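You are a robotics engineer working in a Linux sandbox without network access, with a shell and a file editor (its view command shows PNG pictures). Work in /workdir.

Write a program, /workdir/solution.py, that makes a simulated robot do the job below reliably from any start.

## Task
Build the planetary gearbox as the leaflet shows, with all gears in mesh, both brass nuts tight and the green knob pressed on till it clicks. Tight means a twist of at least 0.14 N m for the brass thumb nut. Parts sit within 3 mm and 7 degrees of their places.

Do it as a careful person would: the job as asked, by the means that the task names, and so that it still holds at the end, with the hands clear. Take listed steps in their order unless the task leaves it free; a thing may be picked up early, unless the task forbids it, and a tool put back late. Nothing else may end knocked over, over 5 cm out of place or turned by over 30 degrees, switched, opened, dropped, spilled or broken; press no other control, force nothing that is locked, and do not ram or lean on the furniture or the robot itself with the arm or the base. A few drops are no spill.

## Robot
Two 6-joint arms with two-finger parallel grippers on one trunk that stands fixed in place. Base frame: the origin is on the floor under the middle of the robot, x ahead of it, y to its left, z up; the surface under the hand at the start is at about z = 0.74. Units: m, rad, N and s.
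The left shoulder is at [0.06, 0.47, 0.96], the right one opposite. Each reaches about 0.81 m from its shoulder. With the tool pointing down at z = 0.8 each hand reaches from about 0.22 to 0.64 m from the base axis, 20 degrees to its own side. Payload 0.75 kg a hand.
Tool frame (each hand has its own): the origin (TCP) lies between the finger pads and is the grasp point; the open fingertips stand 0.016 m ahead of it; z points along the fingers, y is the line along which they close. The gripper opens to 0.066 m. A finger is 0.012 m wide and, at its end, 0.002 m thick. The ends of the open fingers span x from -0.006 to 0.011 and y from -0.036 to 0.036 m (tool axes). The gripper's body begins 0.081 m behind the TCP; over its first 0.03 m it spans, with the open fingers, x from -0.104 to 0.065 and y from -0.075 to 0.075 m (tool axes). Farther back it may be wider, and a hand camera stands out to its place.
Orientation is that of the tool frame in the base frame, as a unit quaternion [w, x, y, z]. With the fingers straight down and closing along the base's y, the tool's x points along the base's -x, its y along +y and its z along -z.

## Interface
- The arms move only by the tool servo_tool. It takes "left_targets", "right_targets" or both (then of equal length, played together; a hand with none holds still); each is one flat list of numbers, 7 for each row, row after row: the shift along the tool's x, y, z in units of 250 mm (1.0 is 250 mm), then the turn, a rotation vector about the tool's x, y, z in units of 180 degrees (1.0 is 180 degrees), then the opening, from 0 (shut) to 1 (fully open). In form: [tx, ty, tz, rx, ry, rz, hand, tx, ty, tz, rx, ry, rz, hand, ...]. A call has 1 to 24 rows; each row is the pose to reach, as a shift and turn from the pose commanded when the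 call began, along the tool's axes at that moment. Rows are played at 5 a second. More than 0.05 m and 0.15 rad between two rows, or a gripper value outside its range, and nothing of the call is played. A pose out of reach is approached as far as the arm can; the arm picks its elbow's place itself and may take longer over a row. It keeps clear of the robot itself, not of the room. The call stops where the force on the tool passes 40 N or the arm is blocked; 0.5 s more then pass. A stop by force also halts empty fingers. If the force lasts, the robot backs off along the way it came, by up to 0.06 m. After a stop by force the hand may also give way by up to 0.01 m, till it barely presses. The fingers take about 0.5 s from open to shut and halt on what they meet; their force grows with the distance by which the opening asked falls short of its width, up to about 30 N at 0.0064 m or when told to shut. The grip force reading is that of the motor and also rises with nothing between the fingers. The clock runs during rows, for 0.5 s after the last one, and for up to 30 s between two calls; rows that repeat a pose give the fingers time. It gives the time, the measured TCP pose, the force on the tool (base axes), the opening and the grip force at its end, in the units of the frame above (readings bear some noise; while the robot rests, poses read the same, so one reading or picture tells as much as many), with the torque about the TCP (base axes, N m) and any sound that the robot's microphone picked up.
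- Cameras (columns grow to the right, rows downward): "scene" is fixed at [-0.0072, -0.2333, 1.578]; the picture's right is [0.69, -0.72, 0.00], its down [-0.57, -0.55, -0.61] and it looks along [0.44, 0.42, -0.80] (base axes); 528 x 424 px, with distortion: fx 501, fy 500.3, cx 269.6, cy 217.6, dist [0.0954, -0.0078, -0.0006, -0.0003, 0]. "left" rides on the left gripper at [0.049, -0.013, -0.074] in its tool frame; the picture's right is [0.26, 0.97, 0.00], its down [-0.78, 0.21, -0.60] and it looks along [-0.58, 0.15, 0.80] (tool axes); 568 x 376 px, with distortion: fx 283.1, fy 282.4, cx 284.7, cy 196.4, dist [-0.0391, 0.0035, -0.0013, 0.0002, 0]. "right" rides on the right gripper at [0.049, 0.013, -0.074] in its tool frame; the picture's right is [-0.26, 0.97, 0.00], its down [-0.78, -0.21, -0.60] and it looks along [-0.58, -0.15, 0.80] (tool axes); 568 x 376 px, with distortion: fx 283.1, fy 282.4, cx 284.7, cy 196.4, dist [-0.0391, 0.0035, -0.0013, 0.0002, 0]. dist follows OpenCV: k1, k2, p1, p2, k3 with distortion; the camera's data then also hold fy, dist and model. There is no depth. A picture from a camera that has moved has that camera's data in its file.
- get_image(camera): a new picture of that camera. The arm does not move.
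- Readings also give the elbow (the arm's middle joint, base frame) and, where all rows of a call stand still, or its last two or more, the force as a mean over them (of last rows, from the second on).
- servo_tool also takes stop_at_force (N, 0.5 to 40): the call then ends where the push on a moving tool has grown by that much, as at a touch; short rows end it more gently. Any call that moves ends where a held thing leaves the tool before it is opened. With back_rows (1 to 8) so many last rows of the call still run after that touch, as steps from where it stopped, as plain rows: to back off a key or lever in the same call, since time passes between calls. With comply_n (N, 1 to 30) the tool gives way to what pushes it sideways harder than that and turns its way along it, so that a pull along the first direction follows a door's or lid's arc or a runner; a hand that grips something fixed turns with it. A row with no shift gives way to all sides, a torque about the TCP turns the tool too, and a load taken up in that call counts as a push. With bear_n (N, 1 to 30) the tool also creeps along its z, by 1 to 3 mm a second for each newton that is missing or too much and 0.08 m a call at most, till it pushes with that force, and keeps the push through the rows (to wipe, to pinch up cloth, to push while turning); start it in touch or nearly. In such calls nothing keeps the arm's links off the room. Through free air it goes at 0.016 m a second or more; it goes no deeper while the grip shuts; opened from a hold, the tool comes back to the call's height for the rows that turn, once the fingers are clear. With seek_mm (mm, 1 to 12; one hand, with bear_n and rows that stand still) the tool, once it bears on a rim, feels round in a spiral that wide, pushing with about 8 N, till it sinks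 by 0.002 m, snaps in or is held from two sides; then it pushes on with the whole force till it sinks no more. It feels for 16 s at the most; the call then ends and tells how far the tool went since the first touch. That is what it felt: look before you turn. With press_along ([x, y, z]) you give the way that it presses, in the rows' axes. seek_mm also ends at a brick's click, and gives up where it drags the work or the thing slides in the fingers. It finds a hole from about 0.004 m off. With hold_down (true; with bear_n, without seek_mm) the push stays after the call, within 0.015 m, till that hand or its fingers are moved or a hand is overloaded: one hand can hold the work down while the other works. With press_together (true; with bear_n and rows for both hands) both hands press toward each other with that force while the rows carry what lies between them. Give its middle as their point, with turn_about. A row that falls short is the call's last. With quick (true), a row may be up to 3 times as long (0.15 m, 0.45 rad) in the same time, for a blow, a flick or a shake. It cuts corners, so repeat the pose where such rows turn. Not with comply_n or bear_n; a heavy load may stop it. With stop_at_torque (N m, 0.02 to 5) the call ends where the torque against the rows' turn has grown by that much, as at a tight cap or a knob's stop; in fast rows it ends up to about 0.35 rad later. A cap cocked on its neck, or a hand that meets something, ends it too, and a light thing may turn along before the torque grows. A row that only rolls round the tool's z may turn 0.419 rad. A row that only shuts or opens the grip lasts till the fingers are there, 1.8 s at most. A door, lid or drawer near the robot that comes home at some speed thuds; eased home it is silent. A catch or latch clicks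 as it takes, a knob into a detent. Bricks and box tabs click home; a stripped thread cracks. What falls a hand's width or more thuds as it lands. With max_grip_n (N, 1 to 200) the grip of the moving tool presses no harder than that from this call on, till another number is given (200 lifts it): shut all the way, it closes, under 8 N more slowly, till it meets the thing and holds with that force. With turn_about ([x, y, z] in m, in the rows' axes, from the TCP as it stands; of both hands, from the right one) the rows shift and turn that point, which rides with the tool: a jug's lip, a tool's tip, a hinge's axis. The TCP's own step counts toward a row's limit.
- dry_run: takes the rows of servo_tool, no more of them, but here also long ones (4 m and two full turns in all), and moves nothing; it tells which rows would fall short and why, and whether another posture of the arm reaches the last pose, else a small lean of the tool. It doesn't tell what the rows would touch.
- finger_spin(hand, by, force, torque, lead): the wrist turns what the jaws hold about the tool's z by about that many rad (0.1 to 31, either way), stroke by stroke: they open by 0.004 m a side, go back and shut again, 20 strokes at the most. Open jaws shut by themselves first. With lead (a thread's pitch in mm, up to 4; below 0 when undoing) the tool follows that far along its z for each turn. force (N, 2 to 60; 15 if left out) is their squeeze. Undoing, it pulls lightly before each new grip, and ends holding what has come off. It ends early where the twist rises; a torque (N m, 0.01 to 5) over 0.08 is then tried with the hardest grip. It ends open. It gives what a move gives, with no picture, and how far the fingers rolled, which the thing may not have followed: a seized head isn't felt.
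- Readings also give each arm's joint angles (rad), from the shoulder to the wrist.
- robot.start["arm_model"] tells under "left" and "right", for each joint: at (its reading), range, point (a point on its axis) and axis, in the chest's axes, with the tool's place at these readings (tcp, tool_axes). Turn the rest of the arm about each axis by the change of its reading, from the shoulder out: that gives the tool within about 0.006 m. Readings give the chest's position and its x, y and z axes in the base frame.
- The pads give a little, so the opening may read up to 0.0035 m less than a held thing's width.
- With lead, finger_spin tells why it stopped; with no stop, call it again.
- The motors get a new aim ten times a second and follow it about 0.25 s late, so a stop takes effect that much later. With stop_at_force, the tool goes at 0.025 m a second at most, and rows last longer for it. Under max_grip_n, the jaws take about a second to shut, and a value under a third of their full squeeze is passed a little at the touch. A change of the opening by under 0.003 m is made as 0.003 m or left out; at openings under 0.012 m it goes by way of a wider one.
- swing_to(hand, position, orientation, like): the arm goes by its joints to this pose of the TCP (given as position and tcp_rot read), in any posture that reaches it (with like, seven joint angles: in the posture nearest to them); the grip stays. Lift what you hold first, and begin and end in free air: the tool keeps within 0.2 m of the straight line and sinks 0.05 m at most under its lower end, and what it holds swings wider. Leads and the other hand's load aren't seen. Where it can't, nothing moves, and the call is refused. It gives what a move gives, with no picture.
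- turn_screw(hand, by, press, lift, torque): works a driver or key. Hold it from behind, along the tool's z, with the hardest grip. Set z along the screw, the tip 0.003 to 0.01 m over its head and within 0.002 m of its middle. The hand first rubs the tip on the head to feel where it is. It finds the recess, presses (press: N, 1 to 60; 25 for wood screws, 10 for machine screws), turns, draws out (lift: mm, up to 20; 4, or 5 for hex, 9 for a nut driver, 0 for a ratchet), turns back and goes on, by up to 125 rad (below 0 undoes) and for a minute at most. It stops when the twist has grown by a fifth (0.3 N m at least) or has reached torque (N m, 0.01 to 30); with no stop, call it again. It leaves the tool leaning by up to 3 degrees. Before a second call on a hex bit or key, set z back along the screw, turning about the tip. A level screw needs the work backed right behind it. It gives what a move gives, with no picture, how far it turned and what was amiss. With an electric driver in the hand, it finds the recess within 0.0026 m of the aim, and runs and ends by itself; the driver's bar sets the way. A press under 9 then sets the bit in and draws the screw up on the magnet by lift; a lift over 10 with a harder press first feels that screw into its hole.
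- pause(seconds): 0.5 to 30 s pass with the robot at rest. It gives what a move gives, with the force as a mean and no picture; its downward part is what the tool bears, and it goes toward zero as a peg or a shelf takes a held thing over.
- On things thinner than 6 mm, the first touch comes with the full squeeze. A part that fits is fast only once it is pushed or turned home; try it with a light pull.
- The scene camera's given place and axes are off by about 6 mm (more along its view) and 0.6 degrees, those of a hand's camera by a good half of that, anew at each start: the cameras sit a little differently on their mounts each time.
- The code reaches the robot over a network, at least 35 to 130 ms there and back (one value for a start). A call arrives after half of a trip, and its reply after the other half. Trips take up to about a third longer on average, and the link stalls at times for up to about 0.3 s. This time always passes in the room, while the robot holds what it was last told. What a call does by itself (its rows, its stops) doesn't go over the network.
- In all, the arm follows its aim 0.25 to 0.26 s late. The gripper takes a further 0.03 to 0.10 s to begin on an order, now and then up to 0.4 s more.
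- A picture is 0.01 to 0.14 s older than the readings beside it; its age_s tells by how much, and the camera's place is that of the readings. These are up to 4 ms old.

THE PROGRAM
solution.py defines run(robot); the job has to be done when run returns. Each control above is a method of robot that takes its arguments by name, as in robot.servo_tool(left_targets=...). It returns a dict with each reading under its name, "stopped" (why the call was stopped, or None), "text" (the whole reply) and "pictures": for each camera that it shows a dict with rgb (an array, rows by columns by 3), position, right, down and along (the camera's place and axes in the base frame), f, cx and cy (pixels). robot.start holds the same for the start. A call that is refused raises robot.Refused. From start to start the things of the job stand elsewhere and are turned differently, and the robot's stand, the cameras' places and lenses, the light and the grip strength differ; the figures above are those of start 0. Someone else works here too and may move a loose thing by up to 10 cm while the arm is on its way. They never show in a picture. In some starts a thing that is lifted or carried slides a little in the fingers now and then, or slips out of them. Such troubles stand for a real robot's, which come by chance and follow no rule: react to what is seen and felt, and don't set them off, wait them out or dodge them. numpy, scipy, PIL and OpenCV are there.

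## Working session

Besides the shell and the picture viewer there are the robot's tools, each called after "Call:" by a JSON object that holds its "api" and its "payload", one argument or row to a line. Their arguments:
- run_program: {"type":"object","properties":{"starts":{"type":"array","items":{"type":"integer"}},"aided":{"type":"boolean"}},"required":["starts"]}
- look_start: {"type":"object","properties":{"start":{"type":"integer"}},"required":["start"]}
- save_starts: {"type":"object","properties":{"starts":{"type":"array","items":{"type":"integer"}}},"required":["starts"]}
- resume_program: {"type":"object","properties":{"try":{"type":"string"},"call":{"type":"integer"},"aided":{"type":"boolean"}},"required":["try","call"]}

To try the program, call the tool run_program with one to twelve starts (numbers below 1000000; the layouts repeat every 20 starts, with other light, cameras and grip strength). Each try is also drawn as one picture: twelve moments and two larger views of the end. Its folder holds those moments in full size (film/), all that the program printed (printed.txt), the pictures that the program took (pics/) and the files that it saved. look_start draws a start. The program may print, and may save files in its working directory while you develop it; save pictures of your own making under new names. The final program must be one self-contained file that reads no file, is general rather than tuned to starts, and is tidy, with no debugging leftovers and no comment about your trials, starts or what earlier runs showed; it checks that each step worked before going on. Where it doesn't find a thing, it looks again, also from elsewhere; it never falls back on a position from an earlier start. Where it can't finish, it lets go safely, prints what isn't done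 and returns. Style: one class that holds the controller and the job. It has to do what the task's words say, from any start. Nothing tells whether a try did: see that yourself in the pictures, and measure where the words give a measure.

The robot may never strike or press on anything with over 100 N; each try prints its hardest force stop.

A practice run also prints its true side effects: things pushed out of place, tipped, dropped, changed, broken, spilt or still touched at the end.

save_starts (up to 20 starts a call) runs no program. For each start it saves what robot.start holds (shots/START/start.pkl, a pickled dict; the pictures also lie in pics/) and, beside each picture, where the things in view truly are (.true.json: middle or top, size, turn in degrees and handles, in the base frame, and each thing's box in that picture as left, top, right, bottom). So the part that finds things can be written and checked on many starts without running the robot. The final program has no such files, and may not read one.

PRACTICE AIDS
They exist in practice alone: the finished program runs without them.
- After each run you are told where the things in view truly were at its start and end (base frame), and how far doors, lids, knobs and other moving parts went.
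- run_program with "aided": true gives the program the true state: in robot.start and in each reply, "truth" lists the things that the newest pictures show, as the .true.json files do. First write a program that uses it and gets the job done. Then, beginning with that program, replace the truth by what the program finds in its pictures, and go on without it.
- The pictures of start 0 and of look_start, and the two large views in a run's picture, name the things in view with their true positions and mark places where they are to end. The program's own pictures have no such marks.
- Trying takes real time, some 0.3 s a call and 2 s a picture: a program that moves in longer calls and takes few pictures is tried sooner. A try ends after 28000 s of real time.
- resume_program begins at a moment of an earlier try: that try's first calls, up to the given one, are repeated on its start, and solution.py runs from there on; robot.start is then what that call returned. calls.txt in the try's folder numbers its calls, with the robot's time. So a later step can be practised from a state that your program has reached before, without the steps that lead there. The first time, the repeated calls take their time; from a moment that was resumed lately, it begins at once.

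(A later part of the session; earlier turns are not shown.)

Call:
{"api": "run_program", "payload": {
  "starts": [101,114,120,125,128,116,117,118],
  "aided": true
}}

```text
start 101: the program ran to its end; ended at 2753 s after 1453 calls; force stops 2, the hardest at 40 N; side effects: none; picture: runs/039_start101/film.png
truly, at the start (base frame, m): black ball bearing middle [0.539, 0.305, 0.744], turned -107.0 degrees; teal planet carrier middle [0.453, 0.267, 0.76], turned 88.0 degrees; steel planet axle middle [0.53, 0.09, 0.764], turned -21.0 degrees; orange planet gear middle [0.459, -0.164, 0.759], turned -11.0 degrees; steel planet axle middle [0.426, -0.009, 0.745], turned -88.0 degrees; orange planet gear middle [0.531, -0.195, 0.759], turned -70.0 degrees; steel planet axle middle [0.432, 0.041, 0.745], turned 91.0 degrees; orange planet gear middle [0.542, -0.273, 0.759], turned 85.0 degrees; grey ring gear middle [0.634, 0.188, 0.759], turned 83.0 degrees; yellow sun gear middle [0.507, -0.383, 0.763], turned -83.0 degrees; white gearbox cover middle [0.642, -0.225, 0.758], turned -90.0 degrees; brass thumb nut middle [0.411, -0.056, 0.746], turned 10.0 degrees; brass thumb nut middle [0.436, -0.247, 0.749], turned -2.0 degrees; green drive knob middle [0.434, -0.338, 0.753], turned 147.0 degrees; black gearbox housing middle [0.58, -0.03, 0.779], turned -90.0 degrees; gearbox kit board middle [0.58, -0.03, 0.75], turned -90.0 degrees
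truly, at the end (base frame, m): teal planet carrier middle [0.581, -0.036, 0.767], turned -180.0 degrees; steel planet axle middle [0.555, -0.014, 0.78], turned 12.0 degrees; orange planet gear middle [0.607, -0.014, 0.783], turned -76.0 degrees; steel planet axle middle [0.581, -0.059, 0.78], turned 171.0 degrees; orange planet gear middle [0.555, -0.014, 0.783], turned -164.0 degrees; steel planet axle middle [0.607, -0.014, 0.78], turned -51.0 degrees; orange planet gear middle [0.581, -0.059, 0.783], turned 45.0 degrees; grey ring gear middle [0.581, -0.029, 0.783], turned 90.0 degrees; yellow sun gear middle [0.582, -0.029, 0.792], turned -120.0 degrees; white gearbox cover middle [0.581, -0.029, 0.796], turned -90.0 degrees; brass thumb nut middle [0.581, 0.033, 0.805], turned 177.0 degrees; green drive knob middle [0.582, -0.029, 0.812], turned 21.0 degrees
The gearbox is built.
calls 1453 cpu 227 MB 521

start 114: the program ran to its end; ended at 2374 s after 1270 calls; force stops 0; side effects: none; picture: runs/039_start114/film.png
truly, at the start (base frame, m): black ball bearing middle [0.45, 0.293, 0.756], turned 52.0 degrees; teal planet carrier middle [0.397, 0.2, 0.753], turned -137.0 degrees; steel planet axle middle [0.386, 0.478, 0.752], turned -83.0 degrees; orange planet gear middle [0.495, 0.05, 0.759], turned -90.0 degrees; steel planet axle middle [0.411, 0.503, 0.752], turned 151.0 degrees; orange planet gear middle [0.495, -0.005, 0.759], turned -90.0 degrees; steel planet axle middle [0.523, 0.477, 0.764], turned -107.0 degrees; orange planet gear middle [0.495, -0.06, 0.759], turned -90.0 degrees; grey ring gear middle [0.592, 0.365, 0.759], turned -90.0 degrees; yellow sun gear middle [0.436, -0.204, 0.753], turned 119.0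 degrees; white gearbox cover middle [0.621, -0.108, 0.758], turned 71.0 degrees; brass thumb nut middle [0.417, 0.034, 0.758], turned -145.0 degrees; brass thumb nut middle [0.447, -0.063, 0.758], turned -80.0 degrees; green drive knob middle [0.392, -0.08, 0.755], turned 61.0 degrees; black gearbox housing middle [0.53, 0.17, 0.779], turned -90.0 degrees; gearbox kit board middle [0.53, 0.17, 0.75], turned -90.0 degrees
truly, at the end (base frame, m): black ball bearing middle [0.53, 0.17, 0.762], turned -109.0 degrees; teal planet carrier middle [0.538, 0.169, 0.767], turned -104.0 degrees; orange planet gear middle [0.51, 0.149, 0.783], turned -139.0 degrees; orange planet gear middle [0.559, 0.163, 0.783], turned 12.0 degrees; steel planet axle middle [0.522, 0.199, 0.78], turned -8.0 degrees; orange planet gear middle [0.522, 0.199, 0.783], turned 42.0 degrees; grey ring gear middle [0.53, 0.17, 0.783], turned -90.0 degrees; yellow sun gear middle [0.53, 0.17, 0.792], turned -115.0 degrees; white gearbox cover middle [0.53, 0.17, 0.796], turned 90.0 degrees; brass thumb nut middle [0.531, 0.232, 0.805], turned -40.0 degrees; brass thumb nut middle [0.53, 0.108, 0.805], turned -115.0 degrees; green drive knob middle [0.53, 0.17, 0.812], turned -106.0 degrees
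The gearbox is built.
calls 1270 cpu 200 MB 451

start 120: the program ran to its end; ended at 1936 s after 1064 calls; force stops 0; side effects: none; picture: runs/039_start120/film.png
truly, at the start (base frame, m): black ball bearing middle [0.417, 0.338, 0.756], turned -141.0 degrees; teal planet carrier middle [0.385, 0.493, 0.753], turned -149.0 degrees; steel planet axle middle [0.465, 0.373, 0.764], turned -114.0 degrees; orange planet gear middle [0.333, 0.175, 0.753], turned 175.0 degrees; steel planet axle middle [0.354, 0.391, 0.764], turned 77.0 degrees; orange planet gear middle [0.445, -0.005, 0.759], turned -90.0 degrees; steel planet axle middle [0.489, 0.478, 0.764], turned -87.0 degrees; orange planet gear middle [0.445, -0.06, 0.759], turned -90.0 degrees; grey ring gear middle [0.542, 0.365, 0.759], turned -90.0 degrees; yellow sun gear middle [0.441, -0.171, 0.762], turned -170.0 degrees; white gearbox cover middle [0.565, -0.018, 0.758], turned -117.0 degrees; brass thumb nut middle [0.336, 0.219, 0.746], turned 175.0 degrees; brass thumb nut middle [0.352, -0.02, 0.758], turned -16.0 degrees; green drive knob middle [0.359, -0.086, 0.759], turned -1.0 degrees; black gearbox housing middle [0.48, 0.17, 0.779], turned -90.0 degrees; gearbox kit board middle [0.48, 0.17, 0.75], turned -90.0 degrees
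truly, at the end (base frame, m): teal planet carrier middle [0.474, 0.171, 0.767], turned 79.0 degrees; steel planet axle middle [0.491, 0.141, 0.78], turned 24.0 degrees; orange planet gear middle [0.452, 0.175, 0.783], turned 36.0 degrees; steel planet axle middle [0.452, 0.175, 0.78], turned -81.0 degrees; orange planet gear middle [0.491, 0.141, 0.783], turned 5.0 degrees; steel planet axle middle [0.501, 0.192, 0.78], turned 132.0 degrees; orange planet gear middle [0.501, 0.192, 0.783], turned -24.0 degrees; grey ring gear middle [0.481, 0.169, 0.783], turned 90.0 degrees; yellow sun gear middle [0.481, 0.169, 0.792], turned 168.0 degrees; white gearbox cover middle [0.481, 0.169, 0.796], turned -90.0 degrees; brass thumb nut middle [0.481, 0.232, 0.805], turned -105.0 degrees; brass thumb nut middle [0.48, 0.108, 0.805], turned 18.0 degrees; green drive knob middle [0.481, 0.169, 0.812], turned 116.0 degrees; black gearbox housing middle [0.481, 0.17, 0.779], turned -90.0 degrees
The gearbox is built.
calls 1064 cpu 174 MB 452

start 125: the program ran to its end; ended at 2618 s after 1403 calls; force stops 1, the hardest at 40 N; side effects: none; picture: runs/039_start125/film.png
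truly, at the start (base frame, m): black ball bearing middle [0.55, 0.358, 0.756], turned -19.0 degrees; teal planet carrier middle [0.472, 0.387, 0.76], turned 11.0 degrees; steel planet axle middle [0.529, 0.312, 0.764], turned -135.0 degrees; orange planet gear middle [0.468, 0.193, 0.759], turned 90.0 degrees; steel planet axle middle [0.48, 0.244, 0.764], turned 34.0 degrees; orange planet gear middle [0.495, -0.105, 0.759], turned -90.0 degrees; steel planet axle middle [0.395, 0.139, 0.752], turned -122.0 degrees; orange planet gear middle [0.495, -0.16, 0.759], turned -90.0 degrees; grey ring gear middle [0.632, 0.265, 0.759], turned 177.0 degrees; yellow sun gear middle [0.412, -0.235, 0.775], turned 13.0 degrees; white gearbox cover middle [0.617, -0.134, 0.758], turned 151.0 degrees; brass thumb nut middle [0.361, 0.034, 0.746], turned -164.0 degrees; brass thumb nut middle [0.432, -0.115, 0.758], turned -90.0 degrees; green drive knob middle [0.423, -0.172, 0.759], turned 173.0 degrees; black gearbox housing middle [0.53, 0.07, 0.779], turned -90.0 degrees; gearbox kit board middle [0.53, 0.07, 0.75], turned -90.0 degrees
truly, at the end (base frame, m): teal planet carrier middle [0.536, 0.065, 0.767], turned -140.0 degrees; orange planet gear middle [0.542, 0.099, 0.783], turned 115.0 degrees; steel planet axle middle [0.541, 0.099, 0.78], turned 134.0 degrees; orange planet gear middle [0.502, 0.066, 0.783], turned -3.0 degrees; orange planet gear middle [0.55, 0.048, 0.783], turned 174.0 degrees; grey ring gear middle [0.531, 0.07, 0.783], turned 90.0 degrees; yellow sun gear middle [0.531, 0.071, 0.792], turned -81.0 degrees; white gearbox cover middle [0.531, 0.071, 0.796], turned 90.0 degrees; brass thumb nut middle [0.531, 0.009, 0.805], turned -148.0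 degrees; brass thumb nut middle [0.531, 0.133, 0.805], turned -158.0 degrees; green drive knob middle [0.531, 0.071, 0.812], turned 93.0 degrees
The gearbox is built.
calls 1403 cpu 208 MB 434

start 128: the program ran to its end; ended at 2670 s after 1441 calls; force stops 0; side effects: none; picture: runs/039_start128/film.png
truly, at the start (base frame, m): black ball bearing middle [0.475, 0.193, 0.756], turned 27.0 degrees; teal planet carrier middle [0.49, 0.396, 0.76], turned -3.0 degrees; steel planet axle middle [0.571, 0.382, 0.764], turned 81.0 degrees; orange planet gear middle [0.389, 0.029, 0.754], turned 12.0 degrees; steel planet axle middle [0.413, 0.397, 0.752], turned 48.0 degrees; orange planet gear middle [0.437, -0.179, 0.759], turned 149.0 degrees; steel planet axle middle [0.413, 0.37, 0.764], turned 74.0 degrees; orange planet gear middle [0.606, -0.182, 0.759], turned 31.0 degrees; grey ring gear middle [0.627, 0.221, 0.759], turned -176.0 degrees; yellow sun gear middle [0.416, -0.282, 0.763], turned 52.0 degrees; white gearbox cover middle [0.629, -0.083, 0.758], turned 180.0 degrees; brass thumb nut middle [0.391, -0.041, 0.75], turned 105.0 degrees; brass thumb nut middle [0.385, -0.214, 0.746], turned 162.0 degrees; green drive knob middle [0.39, -0.118, 0.754], turned -107.0 degrees; black gearbox housing middle [0.53, 0.07, 0.779], turned -90.0 degrees; gearbox kit board middle [0.53, 0.07, 0.75], turned -90.0 degrees
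truly, at the end (base frame, m): teal planet carrier middle [0.535, 0.064, 0.767], turned -146.0 degrees; orange planet gear middle [0.545, 0.097, 0.783], turned 99.0 degrees; steel planet axle middle [0.545, 0.097, 0.78], turned -26.0 degrees; orange planet gear middle [0.547, 0.045, 0.783], turned 99.0 degrees; steel planet axle middle [0.548, 0.045, 0.78], turned -134.0 degrees; orange planet gear middle [0.502, 0.068, 0.783], turned 10.0 degrees; grey ring gear middle [0.531, 0.07, 0.783], turned -90.0 degrees; yellow sun gear middle [0.531, 0.07, 0.792], turned -168.0 degrees; white gearbox cover middle [0.531, 0.07, 0.796], turned 90.0 degrees; brass thumb nut middle [0.531, 0.132, 0.805], turned -171.0 degrees; brass thumb nut middle [0.531, 0.008, 0.805], turned 175.0 degrees; green drive knob middle [0.531, 0.07, 0.812], turned 7.0 degrees
Trying again: the nut does not go in.
The gearbox is built.
calls 1441 cpu 221 MB 419

start 116: the program ran to its end; ended at 2403 s after 1237 calls; force stops 1, the hardest at 40 N; side effects: none; picture: runs/039_start116/film.png
truly, at the start (base frame, m): black ball bearing middle [0.39, 0.408, 0.744], turned 14.0 degrees; teal planet carrier middle [0.337, 0.323, 0.762], turned -112.0 degrees; steel planet axle middle [0.256, -0.03, 0.745], turned 86.0 degrees; orange planet gear middle [0.292, 0.079, 0.755], turned 130.0 degrees; steel planet axle middle [0.362, 0.226, 0.764], turned -98.0 degrees; orange planet gear middle [0.288, -0.165, 0.754], turned 97.0 degrees; steel planet axle middle [0.411, 0.315, 0.764], turned 111.0 degrees; orange planet gear middle [0.35, -0.115, 0.759], turned 105.0 degrees; grey ring gear middle [0.492, 0.265, 0.759], turned -90.0 degrees; yellow sun gear middle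 [0.357, -0.232, 0.775], turned 176.0 degrees; white gearbox cover middle [0.518, -0.195, 0.758], turned 15.0 degrees; brass thumb nut middle [0.332, -0.06, 0.758], turned -90.0 degrees; brass thumb nut middle [0.399, -0.081, 0.758], turned -46.0 degrees; green drive knob middle [0.284, -0.252, 0.747], turned -54.0 degrees; black gearbox housing middle [0.43, 0.07, 0.779], turned -90.0 degrees; leaflet middle [0.677, 0.172, 0.873], turned -88.0 degrees
truly, at the end (base frame, m): black ball bearing middle [0.431, 0.071, 0.762], turned -121.0 degrees; teal planet carrier middle [0.425, 0.075, 0.767], turned 59.0 degrees; orange planet gear middle [0.457, 0.086, 0.783], turned 17.0 degrees; steel planet axle middle [0.457, 0.086, 0.78], turned -110.0 degrees; orange planet gear middle [0.405, 0.087, 0.783], turned -12.0 degrees; steel planet axle middle [0.405, 0.087, 0.78], turned 52.0 degrees; orange planet gear middle [0.43, 0.042, 0.783], turned -102.0 degrees; grey ring gear middle [0.431, 0.071, 0.783], turned 90.0 degrees; yellow sun gear middle [0.431, 0.072, 0.792], turned 55.0 degrees; white gearbox cover middle [0.431, 0.071, 0.796], turned 90.0 degrees; brass thumb nut middle [0.431, 0.009, 0.805], turned -32.0 degrees; brass thumb nut middle [0.431, 0.133, 0.805], turned -122.0 degrees; green drive knob middle [0.431, 0.072, 0.812], turned 112.0 degrees; blue cloth middle [0.614, 0.515, 0.763], its own corners [[0.537, 0.539, 0.741], [0.544, 0.426, 0.747], [0.691, 0.549, 0.741], [0.598, 0.577, 0.758]], 21% lying open
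Trying again: no hand can take the bearing.
Trying again: no hand can take the bearing.
The gearbox is built.
calls 1237 cpu 216 MB 535

start 117: the program ran to its end; ended at 2167 s after 1228 calls; force stops 0; side effects: none; picture: runs/039_start117/film.png
truly, at the start (base frame, m): black ball bearing middle [0.327, 0.431, 0.744], turned 128.0 degrees; teal planet carrier middle [0.362, 0.333, 0.76], turned -54.0 degrees; steel planet axle middle [0.447, 0.23, 0.764], turned 96.0 degrees; orange planet gear middle [0.43, 0.0, 0.759], turned -165.0 degrees; steel planet axle middle [0.336, 0.067, 0.752], turned -80.0 degrees; orange planet gear middle [0.445, -0.055, 0.759], turned -90.0 degrees; steel planet axle middle [0.457, 0.267, 0.764], turned -115.0 degrees; orange planet gear middle [0.331, -0.05, 0.747], turned -119.0 degrees; grey ring gear middle [0.541, 0.388, 0.759], turned 97.0 degrees; yellow sun gear middle [0.414, -0.195, 0.775], turned -78.0 degrees; white gearbox cover middle [0.542, -0.075, 0.758], turned -90.0 degrees; brass thumb nut middle [0.375, 0.017, 0.758], turned -156.0 degrees; brass thumb nut middle [0.371, -0.121, 0.758], turned -15.0 degrees; green drive knob middle [0.333, -0.176, 0.747], turned 158.0 degrees; black gearbox housing middle [0.48, 0.12, 0.779], turned -90.0 degrees; gearbox kit board middle [0.48, 0.12, 0.75], turned -90.0 degrees
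truly, at the end (base frame, m): teal planet carrier middle [0.479, 0.113, 0.767], turned 172.0 degrees; steel planet axle middle [0.508, 0.131, 0.78], turned -65.0 degrees; orange planet gear middle [0.508, 0.131, 0.783], turned 91.0 degrees; steel planet axle middle [0.476, 0.09, 0.78], turned 87.0 degrees; orange planet gear middle [0.457, 0.139, 0.783], turned 1.0 degrees; steel planet axle middle [0.457, 0.139, 0.78], turned -82.0 degrees; orange planet gear middle [0.476, 0.09, 0.783], turned 121.0 degrees; grey ring gear middle [0.48, 0.12, 0.783], turned 90.0 degrees; yellow sun gear middle [0.48, 0.12, 0.792], turned -153.0 degrees; white gearbox cover middle [0.48, 0.12, 0.796], turned -90.0 degrees; brass thumb nut middle [0.48, 0.182, 0.805], turned -60.0 degrees; brass thumb nut middle [0.48, 0.058, 0.805], turned -137.0 degrees; green drive knob middle [0.48, 0.12, 0.812], turned -89.0 degrees
The gearbox is built.
calls 1228 cpu 188 MB 434

start 118: the program ran to its end; ended at 1966 s after 1069 calls; force stops 0; side effects: none; picture: runs/039_start118/film.png
truly, at the start (base frame, m): black ball bearing middle [0.373, 0.189, 0.756], turned 19.0 degrees; teal planet carrier middle [0.364, 0.351, 0.76], turned -44.0 degrees; steel planet axle middle [0.289, 0.276, 0.752], turned 178.0 degrees; orange planet gear middle [0.29, 0.089, 0.754], turned -49.0 degrees; steel planet axle middle [0.286, 0.166, 0.752], turned 41.0 degrees; orange planet gear middle [0.395, -0.105, 0.759], turned -90.0 degrees; steel planet axle middle [0.372, 0.26, 0.764], turned 118.0 degrees; orange planet gear middle [0.395, -0.16, 0.759], turned -90.0 degrees; grey ring gear middle [0.505, 0.308, 0.759], turned -115.0 degrees; yellow sun gear middle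 [0.443, -0.243, 0.775], turned -40.0 degrees; white gearbox cover middle [0.492, -0.125, 0.758], turned -90.0 degrees; brass thumb nut middle [0.289, 0.021, 0.746], turned -170.0 degrees; brass thumb nut middle [0.28, -0.089, 0.746], turned -56.0 degrees; green drive knob middle [0.293, -0.212, 0.756], turned -63.0 degrees; black gearbox housing middle [0.43, 0.07, 0.779], turned -90.0 degrees; gearbox kit board middle [0.43, 0.07, 0.75], turned -90.0 degrees
truly, at the end (base frame, m): orange planet gear middle [0.455, 0.088, 0.783], turned 178.0 degrees; orange planet gear middle [0.435, 0.04, 0.783], turned 58.0 degrees; orange planet gear middle [0.403, 0.081, 0.783], turned 179.0 degrees; grey ring gear middle [0.431, 0.07, 0.783], turned 90.0 degrees; white gearbox cover middle [0.431, 0.07, 0.796], turned -90.0 degrees; brass thumb nut middle [0.431, 0.132, 0.805], turned 176.0 degrees; brass thumb nut middle [0.43, 0.008, 0.805], turned -165.0 degrees; green drive knob middle [0.431, 0.07, 0.812], turned -155.0 degrees; blue cloth middle [0.614, 0.515, 0.763], its own corners [[0.537, 0.538, 0.741], [0.544, 0.426, 0.747], [0.691, 0.549, 0.741], [0.598, 0.576, 0.758]], 21% lying open
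The gearbox is built.
calls 1069 cpu 162 MB 408
```

```bash
cd /workdir; for s in 101 114 120 125 128 116 117 118; do echo "=== $s"; grep -E "TROUBLE|STOP|REFUSED|ASTRAY|HEARD|== screw|regain" runs/039_start$s/said.txt | cut -c1-190 | head -24; done
```

```text
=== 101
[583] STOP left stopped in row 3 (left hand): the force on the tool passed its limit at 40 N (the readings [-0.74  1.06  0.76 -0.46  0.72  0.7 ] []
[774]   regain 0.38 0.36 0.31 0.29 [-0.13 -0.57  1.97 -1.14 -3.09 -1.88]
[776]   regain 0.40 0.37 0.33 0.31 [-1.38 -0.76  2.97 -2.01  2.35  0.73]
[786] == screw right 72 -35.00 1.03
[1065] == screw left 66 -40.00 0.85
[1288] STOP left stopped in row 15 (left hand): the force on the tool passed its limit at 40 N (the reading [-0.8   0.96  0.98  0.56  0.68 -0.87] []
[1442] HEARD snap
=== 114
[125]   regain 0.33 0.35 0.20 0.19 [ 0.43 -0.43 -0.7  -0.52  0.45  0.44]
[127]   regain 0.36 0.35 0.23 0.21 [ 0.4  -0.33 -0.67 -0.2  -0.24  0.1 ]
[129]   regain 0.37 0.35 0.23 0.20 [ 0.57 -0.38 -0.94 -0.55 -1.07  0.09]
[131]   regain 0.37 0.35 0.22 0.20 [ 0.01 -0.17 -0.36 -0.04  0.62 -0.04]
[133]   regain 0.39 0.36 0.25 0.25 [ 0.21 -0.17 -0.63 -0.11  0.28  0.09]
[135]   regain 0.36 0.36 0.23 0.22 [ 0.05 -0.17 -0.52 -0.26  0.64 -0.02]
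[137]   regain 0.36 0.36 0.23 0.21 [-0.47 -0.05 -0.28  0.49  2.38 -0.2 ]
[139]   regain 0.35 0.36 0.23 0.22 [-0.46  0.01  0.09  0.34  2.12  0.03]
[343]   regain 0.38 0.39 0.38 0.37 [ 0.11  0.21  0.54  1.39 -0.12 -0.18]
[345]   regain 0.40 0.39 0.37 0.36 [ 0.13  0.17 -0.09  0.83 -0.67 -0.14]
[347]   regain 0.39 0.39 0.36 0.35 [ 0.13  0.05  0.24  0.48 -0.3  -0.03]
[351]   regain 0.38 0.39 0.38 0.37 [ 0.06  0.21 -0.42  0.88 -0.48 -0.08]
[353]   regain 0.36 0.39 0.35 0.35 [ 0.06  0.08 -0.12  0.3  -0.83 -0.07]
[355]   regain 0.37 0.39 0.36 0.35 [ 0.16  0.13 -0.12  0.67 -0.91 -0.01]
[357]   regain 0.36 0.38 0.34 0.32 [ 0.16 -0.15  0.29 -0.54 -0.56  0.07]
[359]   regain 0.37 0.38 0.34 0.33 [ 0.14 -0.17  0.18 -0.65 -0.53  0.1 ]
[360]   regain 0.37 0.38 0.35 0.34 [ 0.06 -0.13  0.08 -0.6  -0.12  0.13]
[362]   regain 0.34 0.38 0.33 0.31 [ 0.17  0.06 -0.13  0.36 -0.73  0.1 ]
[364]   regain 0.36 0.37 0.34 0.33 [ 0.14  0.11 -0.03  0.63 -0.66  0.05]
[366]   regain 0.36 0.37 0.33 0.32 [ 0.22 -0.17  0.33 -0.58 -0.85  0.01]
[434]   regain 0.37 0.49 0.34 0.32 [ 0.34  0.04 -0.69  0.39  0.17  0.68]
[436]   regain 0.39 0.47 0.35 0.35 [ 0.35  0.22 -0.54  1.58 -0.75  0.54]
[438]   regain 0.40 0.45 0.36 0.35 [ 0.27  0.09 -0.13  0.54 -0.65  0.25]
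[440]   regain 0.39 0.44 0.35 0.35 [ 0.46  0.14 -0.37  1.42 -1.59  0.44]
=== 120
[490]   regain 0.40 0.24 0.30 0.28 [ 0.09  0.21  0.39  0.62 -0.17 -0.94]
[647]   regain 0.39 0.33 0.32 0.27 [-0.1  -0.22 -0.07 -1.47 -0.01  2.02]
[669] == screw left 270 -0.00 1.02
[765] STOP left stopped in row 3 (left hand): the torque grew by the amount asked; the commanded pose is n [-0.71  0.83  1.07 -0.03  1.2  -2.66] []
[790] STOP left stopped in row 3 (left hand): the torque grew by the amount asked; the commanded pose is n [-0.71  0.84  1.06 -0.03  1.21 -2.84] []
[800] STOP left stopped in row 5 (left hand): the torque grew by the amount asked; the commanded pose is n [-0.71  0.83  1.07 -0.02  1.21 -2.52] []
[867] == screw left 270 -0.00 1.48
[972] STOP left stopped in row 3 (left hand): the torque grew by the amount asked; the commanded pose is n [-0.51  0.59  1.52 -0.03  1.   -2.74] []
[990] STOP left stopped in row 4 (left hand): the torque grew by the amount asked; the commanded pose is n [-0.51  0.59  1.52 -0.03  1.   -2.45] []
[1053] HEARD snap
=== 125
[515]   regain 0.38 0.44 0.33 0.33 [-0.03 -0.23  0.77 -0.93  1.05 -0.09]
[666] STOP right stopped in row 3 (right hand): the force on the tool passed its limit at 40 N (the reading [ 0.87  1.03  0.66 -0.05  0.77  0.05] []
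[743] == screw left 66 -35.00 0.93
[1115] == screw left 132 -25.00 1.02
[1392] HEARD snap
=== 128
[740]   regain 0.39 0.39 0.32 0.31 [-1.08 -0.31  0.71 -1.89  5.38 -0.28]
[744]   regain 0.39 0.39 0.36 0.36 [ 0.34 -1.65  1.52 -7.65 -1.36 -0.57]
[758] == screw left 72 -35.00 0.90
[1076]   regain 0.22 0.21 0.24 0.16 [  4.13   1.61   3.86  -5.21 -23.48  -0.04]
[1081]   regain 0.26 0.21 0.34 0.28 [  0.7   -0.61  -0.37 -10.33  -9.39   0.11]
[1081] TROUBLE the nut does not go in
[1086]   regain 0.39 0.27 0.32 0.32 [ 0.19 -0.27 -0.27 -0.54 -1.51 -0.13]
[1139] == screw left 144 -25.00 1.00
[1431] HEARD snap
=== 116
[57] TROUBLE no hand can take the bearing
[66] TROUBLE no hand can take the bearing
[405]   regain 0.39 0.38 0.36 0.35 [ 0.16  1.43  0.03  7.88 -1.    0.36]
[409]   regain 0.38 0.39 0.39 0.37 [ 0.14  1.64 -0.03  8.98 -1.55  0.46]
[411]   regain 0.35 0.39 0.38 0.38 [-0.37  0.13 -0.89  0.08  1.23  0.61]
[417]   regain 0.39 0.39 0.36 0.35 [-1.93 -0.23  0.98 -0.56  9.7   0.33]
[421]   regain 0.39 0.39 0.33 0.30 [ 0.53 -0.24 -0.65 -1.14 -2.65  0.32]
[423]   regain 0.39 0.39 0.31 0.31 [ 0.23 -0.58 -0.14 -2.15 -1.52  0.56]
[425]   regain 0.38 0.39 0.32 0.29 [-1.92 -0.87  0.96 -3.63  9.91  0.61]
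[427]   regain 0.37 0.39 0.37 0.34 [ 0.31  0.29  0.19  2.59 -2.03  0.41]
[429]   regain 0.36 0.39 0.35 0.29 [-1.92 -1.58  1.69 -6.02 10.86  0.31]
[430]   regain 0.35 0.38 0.34 0.33 [-1.72 -0.88  0.62 -3.81  9.12  0.42]
[432]   regain 0.33 0.37 0.34 0.32 [ 0.69  0.25 -0.26  1.45 -4.27  0.43]
[434]   regain 0.33 0.37 0.34 0.32 [ 0.02 -0.98  0.28 -4.59 -1.4   0.75]
[436]   regain 0.29 0.36 0.36 0.32 [ 1.38  0.57  0.43  1.7  -7.42 -0.03]
[438]   regain 0.32 0.35 0.35 0.30 [ 0.74 -0.23 -1.37 -2.57 -4.38  0.28]
[440]   regain 0.29 0.34 0.35 0.32 [ 0.94  0.06 -0.69 -0.65 -5.7   0.11]
[442]   regain 0.31 0.33 0.36 0.22 [ 0.52  0.   -1.3  -0.85 -4.11  0.06]
[444]   regain 0.31 0.33 0.34 0.23 [ 0.86 -0.2  -1.29 -2.22 -4.99  0.34]
[729] == screw left 126 -30.00 1.00
[1010] STOP right stopped in row 5 (right hand): the force on the tool passed its limit at 40 N (the reading [0.94 1.04 0.83 0.48 0.65 2.39] []
[1033] == screw left 270 -0.00 1.33
[1132] STOP left stopped in row 21 (left hand): the torque grew by the amount asked; the commanded pose is  [-0.73  0.67  1.38 -0.04  1.09  1.71] []
[1152] STOP left stopped in row 6 (left hand): the torque grew by the amount asked; the commanded pose is n [-0.73  0.68  1.36 -0.01  1.13 -2.4 ] []
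=== 117
[490]   regain 0.39 0.42 0.34 0.31 [-0.    0.14  0.42  0.19  0.21 -0.17]
[738] == screw left 126 -25.00 1.00
[1004] == screw left 270 -0.00 1.30
[1104] STOP left stopped in row 22 (left hand): the torque grew by the amount asked; the commanded pose is  [-0.58  0.69  1.33 -0.09  1.11  1.85] []
[1124] STOP left stopped in row 3 (left hand): the torque grew by the amount asked; the commanded pose is n [-0.58  0.7   1.32 -0.06  1.15 -2.61] []
[1218] HEARD snap
=== 118
[602]   regain 0.32 0.28 0.27 0.25 [ 1.23  0.51 -0.27  3.92 -7.06 -1.48]
[626] == screw left 120 -30.00 1.00
[871] == screw left 270 -0.00 1.31
[975] STOP left stopped in row 3 (left hand): the torque grew by the amount asked; the commanded pose is n [-0.73  0.68  1.36  0.    1.13 -2.75] []
[992] STOP left stopped in row 3 (left hand): the torque grew by the amount asked; the commanded pose is n [-0.73  0.68  1.35  0.    1.14 -2.84] []
[1058] HEARD snap
```

View /workdir/runs/039_start101/film.png

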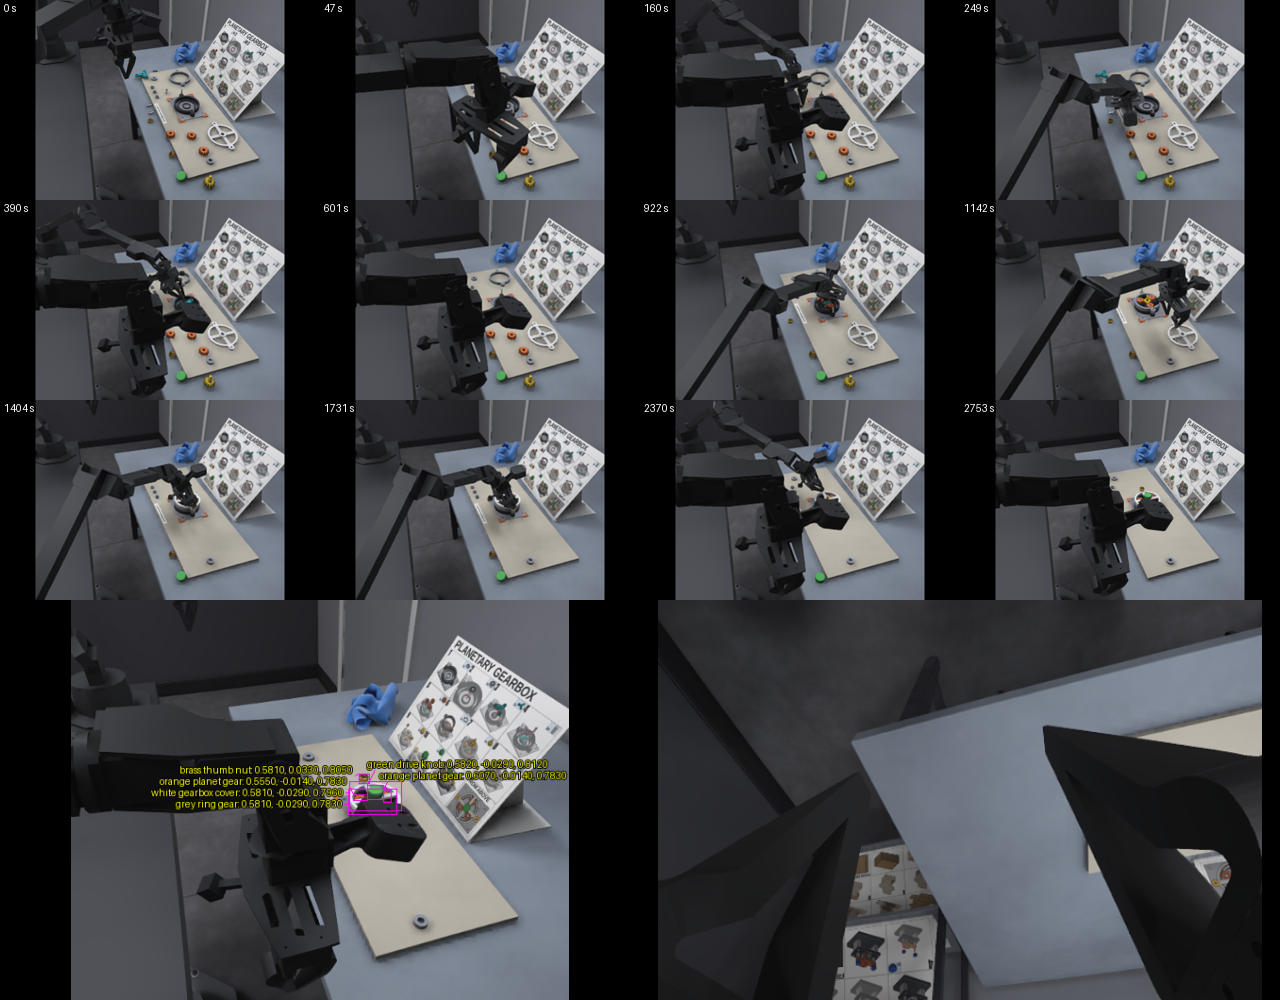

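```bash
cd /workdir; grep -E "stroke" runs/039_start101/said.txt | awk 'NR%4==0' | cut -c1-200; tail -12 runs/039_start101/said.txt | cut -c1-200; echo; sed -n 1,50p runs/039_start116/said.txt | cut -c1-200
```

```text
[816]   stroke 72  19.30 0.23 4 [ 0.7 -0.1  1.6] 6.70 5.22 true [  0. -62.  59.] yaw 45.0 tilt 0
[836]   stroke 72  19.40 0.22 3 [0.7 0.3 1.4] 5.90 4.46 true [  1. -62.  58.] yaw 116.0 tilt 0
[858]   stroke 72  19.10 0.17 5 [ 0.5 -0.1  1.3] 5.10 3.68 true [  1. -62.  57.] yaw -175.0 tilt 0
[885]   stroke 72  19.40 0.19 4 [0.7 0.2 1.8] 4.30 2.92 true [  1. -62.  56.] yaw -104.0 tilt 0
[909]   stroke 72  19.30 0.20 4 [0.6 0.3 1.4] 3.50 2.04 true [  1. -62.  55.] yaw -34.0 tilt 0
[938]   stroke 72  19.10 0.17 4 [0.6 0.2 1.1] 2.70 1.22 true [  1. -62.  55.] yaw 36.0 tilt 0
[964]   stroke 72  19.40 0.16 5 [0.7 0.7 1.1] 1.90 0.48 true [  1. -62.  54.] yaw 106.0 tilt 0
[984]   stroke 54  19.40 0.17 5 [-0.5  0.   1.3] 1.20 -0.08 true [  1. -62.  53.] yaw -57.0 tilt 0
[1008]   stroke 54  19.40 0.25 4 [0.5 0.5 1.2] 0.60 -0.10 true [  1. -62.  53.] yaw -60.0 tilt 0
[1076]   stroke 66  19.30 0.17 4 [-0.6  0.8  0.1] 7.30 6.01 true [-1. 62. 59.] yaw 142.0 tilt 0
[1113]   stroke 66  19.10 -0.21 4 [0.3 0.2 0.4] 6.57 5.14 true [ 0. 63. 59.] yaw -124.0 tilt 0
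[1150]   stroke 66  19.30 0.16 4 [0.2 0.6 0.5] 5.83 4.38 true [-1. 63. 58.] yaw -30.0 tilt 0
[1178]   stroke 66  19.30 0.15 4 [0.  0.6 0.2] 5.10 3.73 true [-1. 63. 57.] yaw 65.0 tilt 0
[1214]   stroke 66  19.10 0.23 5 [0.1 0.3 0.4] 4.37 2.87 true [-1. 63. 56.] yaw 159.0 tilt 0
[1234]   stroke 66  19.30 0.23 4 [0.3 0.2 0.1] 3.63 2.14 true [-1. 63. 56.] yaw -106.0 tilt 0
[1254]   stroke 66  19.40 0.23 4 [0.2 0.5 0.2] 2.90 1.44 true [-1. 62. 55.] yaw -12.0 tilt 0
[1286]   stroke 66  19.40 0.16 5 [-0.3  0.7  0.2] 2.17 0.70 true [-1. 63. 54.] yaw 82.0 tilt 0
[1321]   stroke 54  19.40 0.13 5 [-0.   0.6  0.4] 1.43 -0.01 true [ 0. 63. 53.] yaw -165.0 tilt 0
[1349]   stroke 54  19.40 0.27 4 [0.  0.6 0.6] 0.83 -0.11 true [-1. 63. 53.] yaw -179.0 tilt 0
[1369]   stroke 54  19.40 0.33 4 [-0.1  1.2  0.4] 0.23 -0.09 true [-1. 63. 53.] yaw 178.0 tilt 0
[1436]    in [ 0.23 -0.67] 0.68 -0.01 tilt 1.40 F 4.02 3
[1436] SNAP in knob
[1437]   press 5.26 False
[1438]   press 8.97 False
[1439]   press 12.14 False
[1440]   press 14.80 False
[1441]   press 18.21 False
[1442] HEARD snap
[1442]   press 21.32 True
[1446]   sees knob 0.70 94 err [-0.2 -0.2 -2.8] true [ 1.  1. 60.] tilt 4/0
[1446]   left 1.22 -2.60 1.90 err [-0.2 -0.2 -2.8] true [ 1.  1. 60.] tilt 4/0
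[1446] SNAP knob

[3] board [418.89  66.25 752.  ] 0.00 736.42 [0.37, 0.63]
[13] calib right [233, 233, 232, 233] [ 9.31  6.79  1.08 -1.05  0.02  0.88] [ 45.02  11.12 -90.96] [0.88 0.88 0.87]
[39] calib left [317, 314, 315, 315] [-8.81  8.39  0.96 -0.23 -1.45  2.11] [ 44.23 -15.52 -88.57] [0.83 0.83 0.84]
[53] found cover 0.70 err [ 0.1 -0.1  0.5] true [  88. -265.    6.] tilt 0/0
[53] found ring 0.63 err [0.2 0.1 0. ] true [ 62. 195.   7.] tilt 0/0
[53] found carrier 0.64 err [-7.2 10.5 -1.4] true [-93. 253.  10.] tilt 0/6
[53] found sun 0.58 err [-0.3 -0.3  0. ] true [ -73. -302.   23.] tilt 0/0
[53] found planet 0.61 err [-0.1 -0.1  0. ] true [ -80. -185.    7.] tilt 0/0
[53] found planet 0.58 err [ 0.3 -0.6  0.5] true [-142. -235.    2.] tilt 28/27
[53] found planet 0.53 err [ 0.1 -0.1 -0.4] true [-138.    9.    3.] tilt 35/35
[53] found knob 0.61 err [0.8 0.4 0. ] true [-146. -322.   -5.] tilt 0/0
[53] found nut 0.61 err [-0.1 -0.3  0.5] true [ -98. -130.    6.] tilt 0/0
[53] found nut 0.57 err [-0.3 -0.5  0.5] true [ -31. -151.    6.] tilt 0/0
[53] found bearing 0.37 
[53] found axle 0.60 err [49.3 88.8  0. ] true [-68. 156.  12.] tilt 0/0
[53] found axle 0.56 err [0.2 0.4 0. ] true [-68. 156.  12.] tilt 0/0
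[53] found axle 0.51 err [-0.8  0.4  0. ] true [-174. -100.   -7.] tilt 90/90
[53] SNAP found
[57]   inspect bearing [0.39 0.05 0.03] err [-177.3   -8.6   -1.2] true [-40. 338.  -8.] tilt 104/0
[57] TROUBLE no hand can take the bearing
[57] SNAP trouble
[66]   inspect bearing [0.39 0.09 0.03] 
[66] TROUBLE no hand can take the bearing
[66] SNAP trouble
[75]   inspect bearing [0.3  0.08 0.03] 
[88]   inspect bearing [0.75 0.78] err [0.6 0.3 0.3] true [-40. 338.  -8.] tilt 2/0
[88] == bearing left 10.00 0.30 True [-0.05  0.25  5.02]
[90]   sees bearing 0.79 304 
[92]   sees bearing 0.72 332 
[93]    reach [-0.2   0.28] 6.03 0.16
[94]    reach [0.9  0.16] 3.10 0.48
[95]    reach [-0.69  1.15] 1.34 0.30
[96]    reach [ 0.52 -0.43] 0.44 -0.78
[97]   sees bearing 0.59 367 err [0.8 0.  0. ] true [-40. 338.  -8.] tilt 0/0
[97]   at [ 0.84 -0.6  -0.37  0.02  0.23 -0.43]
[98]   shut 24.40 26 [ 0.4  -0.33 -0.12 -0.15  0.2  -0.35]
[100]   sees bearing 0.57 311 
[100]   grip 24.40 [ 0.8  -0.52 -0.1  -0.08  1.34  0.19]
[100]   place 0.17 True [ 0.15 -0.08  9.01] 11.35
[100] SNAP held bearing
[103]   sees bearing 0.69 301 err [-0.4 -0.1 -1. ] true [ 0.  1. 30.] tilt 0/1
[105]   sees bearing 0.71 307 err [-0.3 -0.6 -1.1] true [ 0.  1. 22.] tilt 0/1
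[105]    in [ 0.3  -0.59] 10.87 0.00 tilt 0.18 F -0.52 0
[107]   sees bearing 0.72 309 err [-0.3 -0.9 -0.4] true [ 0.  1. 19.] tilt 0/1
[107]    in [ 0.3  -0.39] 8.56 0.00 tilt 0.18 F -0.37 0
[109]   sees bearing 0.70 310 err [-0.1 -0.2 -0.2] true [ 0. -1. 17.] tilt 1/2
[109]    in [-0.02  0.96] 6.81 0.00 tilt 0.83 F -0.44 0
[111]   sees bearing 0.68 325 err [ 0.  -0.3 -0.4] true [ 0.  0. 14.] tilt 1/1
[111]    in [-0.15 -0.  ] 3.60 0.00 tilt 1.40 F -0.27 0
[113]   sees bearing 0.69 319 err [-0.5 -0.2 -0.4] true [ 0.  0. 12.] tilt 1/1
```

```bash
cd /workdir; awk -F'[][]' '$2>=1040 && $2<=1140' runs/039_start128/said.txt | cut -c1-200 | head -90
```

```text
[1041]   stroke 54  19.50 0.27 5 [-0.2  0.3  0.7] 0.45 -0.15 true [  0. -62.  53.] yaw 176.0 tilt 0
[1044]   sees nut 0.56 113 err [-0.2  0.1  0.2] true [  0. -62.  53.] tilt 1/0
[1046]   stroke 54  19.50 0.31 4 [-0.2  0.9  0.7] 0.30 -0.18 true [  0. -62.  53.] yaw 175.0 tilt 0
[1049]   sees nut 0.55 119 err [-0.3  0.   0.2] true [  0. -62.  53.] tilt 1/0
[1050]    reach [ 1.22 -1.03] 7.18 0.08
[1051]    reach [ 0.39 -0.85] 1.93 -0.23
[1052]    reach [0.14 0.17] -0.80 0.02
[1054]   stroke 54  19.50 0.22 4 [-0.2  0.3  0.6] 0.15 -0.19 true [  0. -62.  53.] yaw 174.0 tilt 0
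[1057] SNAP nut
[1062]   inspect nut [0.35 0.33] err [-0.2  0.3 -0. ] true [-139. -111.   -3.] tilt 45/51
[1062] == nut left 40.26 0.60 True [-0.22 -0.02  6.01]
[1065]   sees nut 0.35 96 err [-0.7  0.3  1. ] true [-139. -111.   -3.] tilt 28/51
[1067]   sees nut 0.30 114 err [0.1 0.4 1.1] true [-139. -111.   -3.] tilt 31/51
[1068]    reach [-0.96  1.42] 9.45 -0.16
[1069]    reach [-0.93 -0.62] 5.11 0.01
[1070]    reach [-0.54 -1.41] 2.19 0.49
[1071]    reach [ 1.15 -0.99] -0.05 0.43
[1072]    reach [-0.74  0.21] 0.22 0.21
[1073]   sees nut 0.23 122 err [0.1 0.3 0.9] true [-139. -111.   -3.] tilt 30/51
[1073]   at [ 0.47 -0.22  0.61  0.57  0.39 -0.92]
[1074]   shut 19.50 20.50 [ 0.33 -0.32  0.73  0.59  0.4  -1.02]
[1076]   sees nut 0.22 99 err [ 0.3 -0.7 -0.4] true [-140. -107.   21.] tilt 25/51
[1076]   regain 0.22 0.21 0.24 0.16 [  4.13   1.61   3.86  -5.21 -23.48  -0.04]
[1076]   grip 19.50 [ 0.42 -0.67 -0.25  0.6   5.49 -4.19]
[1076]   place 0.25 True [-0.19 62.13 53.35] 0.53
[1076] SNAP held nut
[1081]   sees nut 0.26 91 err [-0.9  0.5 -0.3] true [ 1. 61. 78.] tilt 10/27
[1081]   regain 0.26 0.21 0.34 0.28 [  0.7   -0.61  -0.37 -10.33  -9.39   0.11]
[1081] TROUBLE the nut does not go in
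[1081] SNAP trouble
[1083]   sees nut 0.42 87 err [-0.4  0.7 -1.3] true [ -1.  62. 107.] tilt 20/26
[1086]   sees nut 0.39 95 err [-1.1 -1.3 -1.7] true [-109.  -68.   25.] tilt 1/7
[1086]   regain 0.39 0.27 0.32 0.32 [ 0.19 -0.27 -0.27 -0.54 -1.51 -0.13]
[1087]    reach [ 0.52 -3.14] 3.73 -0.41
[1088]    reach [ 0.83 -1.7 ] 1.62 0.08
[1089]    reach [ 0.54 -0.06] 0.81 0.75
[1090]    reach [-0.1   0.32] -0.19 -0.21
[1101]   inspect nut [0.44 0.49] err [-0.3  0.4  1.5] true [-106.  -70.    6.] tilt 5/0
[1101] == nut left 15.00 0.25 True [ 0.53 -0.37  6.09]
[1103]   sees nut 0.56 89 err [-0.8  0.2  0.6] true [-106.  -70.    6.] tilt 0/0
[1105]   sees nut 0.52 104 err [-0.9  0.2  0.6] true [-106.  -70.    6.] tilt 0/0
[1106]    reach [ 0.47 -0.5 ] 6.52 -0.10
[1107]    reach [-0.19 -0.26] 2.88 0.03
[1108]    reach [-1.07  0.36] 1.34 0.20
[1109]    reach [ 0.41 -0.94] -1.41 0.50
[1110]    reach [0.37 0.71] 7.69 0.26
[1111]    reach [-0.3 -0.1] 4.04 0.48
[1112]    reach [-0.16  0.67] 0.94 0.65
[1113]    reach [ 0.57 -0.35] -0.39 -0.84
[1114]   sees nut 0.44 113 err [-0.8  0.3  0.5] true [-106.  -70.    6.] tilt 0/0
[1114]   at [-1.05 -0.05 -0.09  0.38 -0.41 -1.01]
[1115]   shut 18.90 20.50 [-0.77 -0.05 -0.16  0.56 -0.22 -0.99]
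[1117]   sees nut 0.44 98 err [-1.   0.5 -0.1] true [-106.  -71.   31.] tilt 1/0
[1117]   grip 18.90 [-0.87 -0.43 -0.24  0.11 -0.81 -1.95]
[1117]   place 0.15 True [ 0.21 61.63 53.36] 14.30
[1117] SNAP held nut
[1119]   sees nut 0.66 93 err [-0.4 -0.7 -0.1] true [ 2. 62. 79.] tilt 1/1
[1121]   sees nut 0.67 93 err [-0.6 -0.1 -1. ] true [ 1. 62. 70.] tilt 0/1
[1121]    in [-0.13 -0.19] 15.43 -0.00 tilt 0.05 F 0.39 0
[1123]   sees nut 0.68 91 err [-0.4 -0.8 -0.8] true [ 1. 62. 67.] tilt 0/2
[1123]    in [-0.32  0.5 ] 12.67 0.00 tilt 0.14 F -0.39 0
[1125]   sees nut 0.64 91 err [ 0.  -0.7 -0.8] true [ 1. 63. 64.] tilt 0/1
[1125]    in [-0.7  -0.49] 9.62 -0.00 tilt 0.29 F -1.06 0
[1127]   sees nut 0.61 102 err [-0.8 -0.4 -0.2] true [ 1. 62. 59.] tilt 1/0
[1127]    in [0.07 0.12] 5.27 -0.00 tilt 0.45 F -1.32 0
[1129]   sees nut 0.62 103 err [-0.8 -0.3 -0.4] true [ 1. 62. 59.] tilt 1/0
[1129]    in [-0.03  0.09] 5.02 -0.00 tilt 0.88 F -1.36 0
[1131]   sees nut 0.62 102 err [-0.6 -0.4 -0.7] true [ 1. 62. 59.] tilt 2/0
[1131]    in [-0.16  0.22] 4.73 0.00 tilt 1.38 F 4.55 1
[1133]   sees nut 0.64 101 err [-0.6 -0.5 -0.8] true [ 1. 62. 59.] tilt 2/0
[1133]    in [-0.25  0.21] 4.69 0.00 tilt 1.93 F 3.59 2
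[1135]   sees nut 0.65 104 err [-0.4 -0.4 -0.9] true [ 1. 62. 59.] tilt 2/0
[1135]    in [-0.32  0.18] 4.59 0.00 tilt 2.22 F 2.28 3
[1135] SNAP in nut
[1139]   sees nut 0.73 86 err [-0.6 -0.6 -1.1] true [ 1. 62. 59.] tilt 2/0
[1139]   left 0.38 4.37 1.90 err [-0.6 -0.6 -1.1] true [ 1. 62. 59.] tilt 2/0
[1139] SNAP on nut
[1139] == screw left 144 -25.00 1.00
```

```bash
cd /workdir; grep -H "TROUBLE" runs/03[4-9]_start*/said.txt | sed 's/runs\///; s/\/said.txt//' | cut -c1-120 | head -80; for s in 101 114 120 125 128 116 117 118; do echo $s $(grep -c "== " runs/039_start$s/said.txt) $(grep "SNAP" runs/039_start$s/said.txt | grep -vE "held|in |on nut" | tr -d '[]' | awk '{printf "%s:%s ", $3,$1}'); done
```

```text
035_start101:[355] TROUBLE the axle is nowhere to be seen
035_start101:[446] TROUBLE the fingers did not close on the axle as planned
035_start101:[582] TROUBLE the axle is nowhere to be seen
035_start101:[696] TROUBLE the axle is nowhere to be seen
035_start101:[818] TROUBLE the axle is nowhere to be seen
035_start101:[939] TROUBLE the axle is not where it was
035_start102:[514] TROUBLE the fingers do not get round the sun
035_start103:[432] TROUBLE a planet's teeth are in the ring's way
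035_start103:[479] TROUBLE a planet's teeth are in the ring's way
035_start103:[486] TROUBLE the planet is not where it was
035_start103:[533] TROUBLE a planet's teeth are in the ring's way
035_start103:[582] TROUBLE a planet's teeth are in the ring's way
035_start103:[630] TROUBLE a planet's teeth are in the ring's way
035_start103:[685] TROUBLE a planet's teeth are in the ring's way
035_start104:[410] TROUBLE a planet's teeth are in the ring's way
035_start104:[464] TROUBLE a planet's teeth are in the ring's way
035_start104:[513] TROUBLE a planet's teeth are in the ring's way
035_start104:[571] TROUBLE a planet's teeth are in the ring's way
035_start104:[643] TROUBLE a planet's teeth are in the ring's way
035_start107:[61] TROUBLE the bearing is not where it was
035_start107:[516] TROUBLE a planet's teeth are in the ring's way
035_start107:[569] TROUBLE a planet's teeth are in the ring's way
035_start107:[620] TROUBLE a planet's teeth are in the ring's way
035_start107:[945] TROUBLE the nut is not on its stud
035_start107:[1208] TROUBLE the nut is not on its stud
035_start109:[313] TROUBLE the axle is nowhere to be seen
035_start110:[470] TROUBLE a planet's teeth are in the ring's way
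035_start110:[536] TROUBLE a planet's teeth are in the ring's way
035_start110:[861] TROUBLE the nut is not seen in its place
035_start110:[1290] TROUBLE the nut is not on its stud
035_start110:[1309] TROUBLE the nut slipped out of the fingers
035_start110:[1436] TROUBLE the nut is nowhere to be seen
035_start110:[1552] TROUBLE the nut is nowhere to be seen
035_start110:[1654] TROUBLE the nut is nowhere to be seen
035_start110:[1760] TROUBLE the nut is nowhere to be seen
036_start101:[880] TROUBLE the nut does not go in
036_start101:[888] TROUBLE the nut slipped out of the fingers
036_start101:[1824] TROUBLE the nut does not go in
036_start101:[1984] TROUBLE the nut does not go in
036_start101:[1989] TROUBLE the nut slipped out of the fingers
036_start101:[2291] TROUBLE the fingers did not close on the nut
036_start101:[2403] TROUBLE the nut is nowhere to be seen
036_start101:[2513] TROUBLE the nut is nowhere to be seen
036_start112:[451] TROUBLE the bearing does not go in
036_start114:[302] TROUBLE the axle is not seen in its place
036_start114:[348] TROUBLE the axle is not seen in its place
036_start114:[454] TROUBLE the axle is nowhere to be seen
036_start114:[559] TROUBLE the axle is nowhere to be seen
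036_start114:[664] TROUBLE the axle is nowhere to be seen
036_start114:[776] TROUBLE the axle is nowhere to be seen
039_start116:[57] TROUBLE no hand can take the bearing
039_start116:[66] TROUBLE no hand can take the bearing
039_start128:[1081] TROUBLE the nut does not go in
101 21 found:53 bearing:168 carrier:211 axle:256 axle:322 axle:402 planet:447 planet:497 planet:544 ring:626 sun:671 cover:725 nut:1026 nut:1377 knob:1446
114 18 found:67 bearing:107 carrier:143 axle:184 axle:220 axle:262 planet:314 planet:370 planet:419 ring:513 sun:590 cover:673 nut:968 nut:1215 knob:1263
120 18 found:52 bearing:90 carrier:131 axle:173 axle:214 axle:253 planet:301 planet:358 planet:404 ring:472 sun:548 cover:630 nut:826 nut:1008 knob:1057
125 18 found:53 bearing:100 carrier:140 axle:186 axle:227 axle:267 planet:349 planet:415 planet:466 ring:531 sun:574 cover:664 nut:1073 nut:1343 knob:1396
128 18 found:53 bearing:112 carrier:151 axle:188 axle:314 axle:354 planet:415 planet:457 planet:521 ring:586 sun:629 cover:714 nut:1057 trouble:1081 nut:1345 knob:1435
116 17 found:53 trouble:57 trouble:66 bearing:127 carrier:168 axle:206 axle:241 axle:330 planet:382 planet:449 planet:512 ring:586 sun:633 cover:684 nut:955 nut:1180 knob:1230
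117 18 found:55 bearing:92 carrier:137 axle:178 axle:286 axle:342 planet:393 planet:439 planet:494 ring:555 sun:609 cover:696 nut:962 nut:1147 knob:1222
118 16 found:53 bearing:105 carrier:146 axle:183 axle:222 axle:258 planet:313 planet:360 planet:423 ring:492 sun:534 cover:586 nut:827 nut:1010 knob:1062
```

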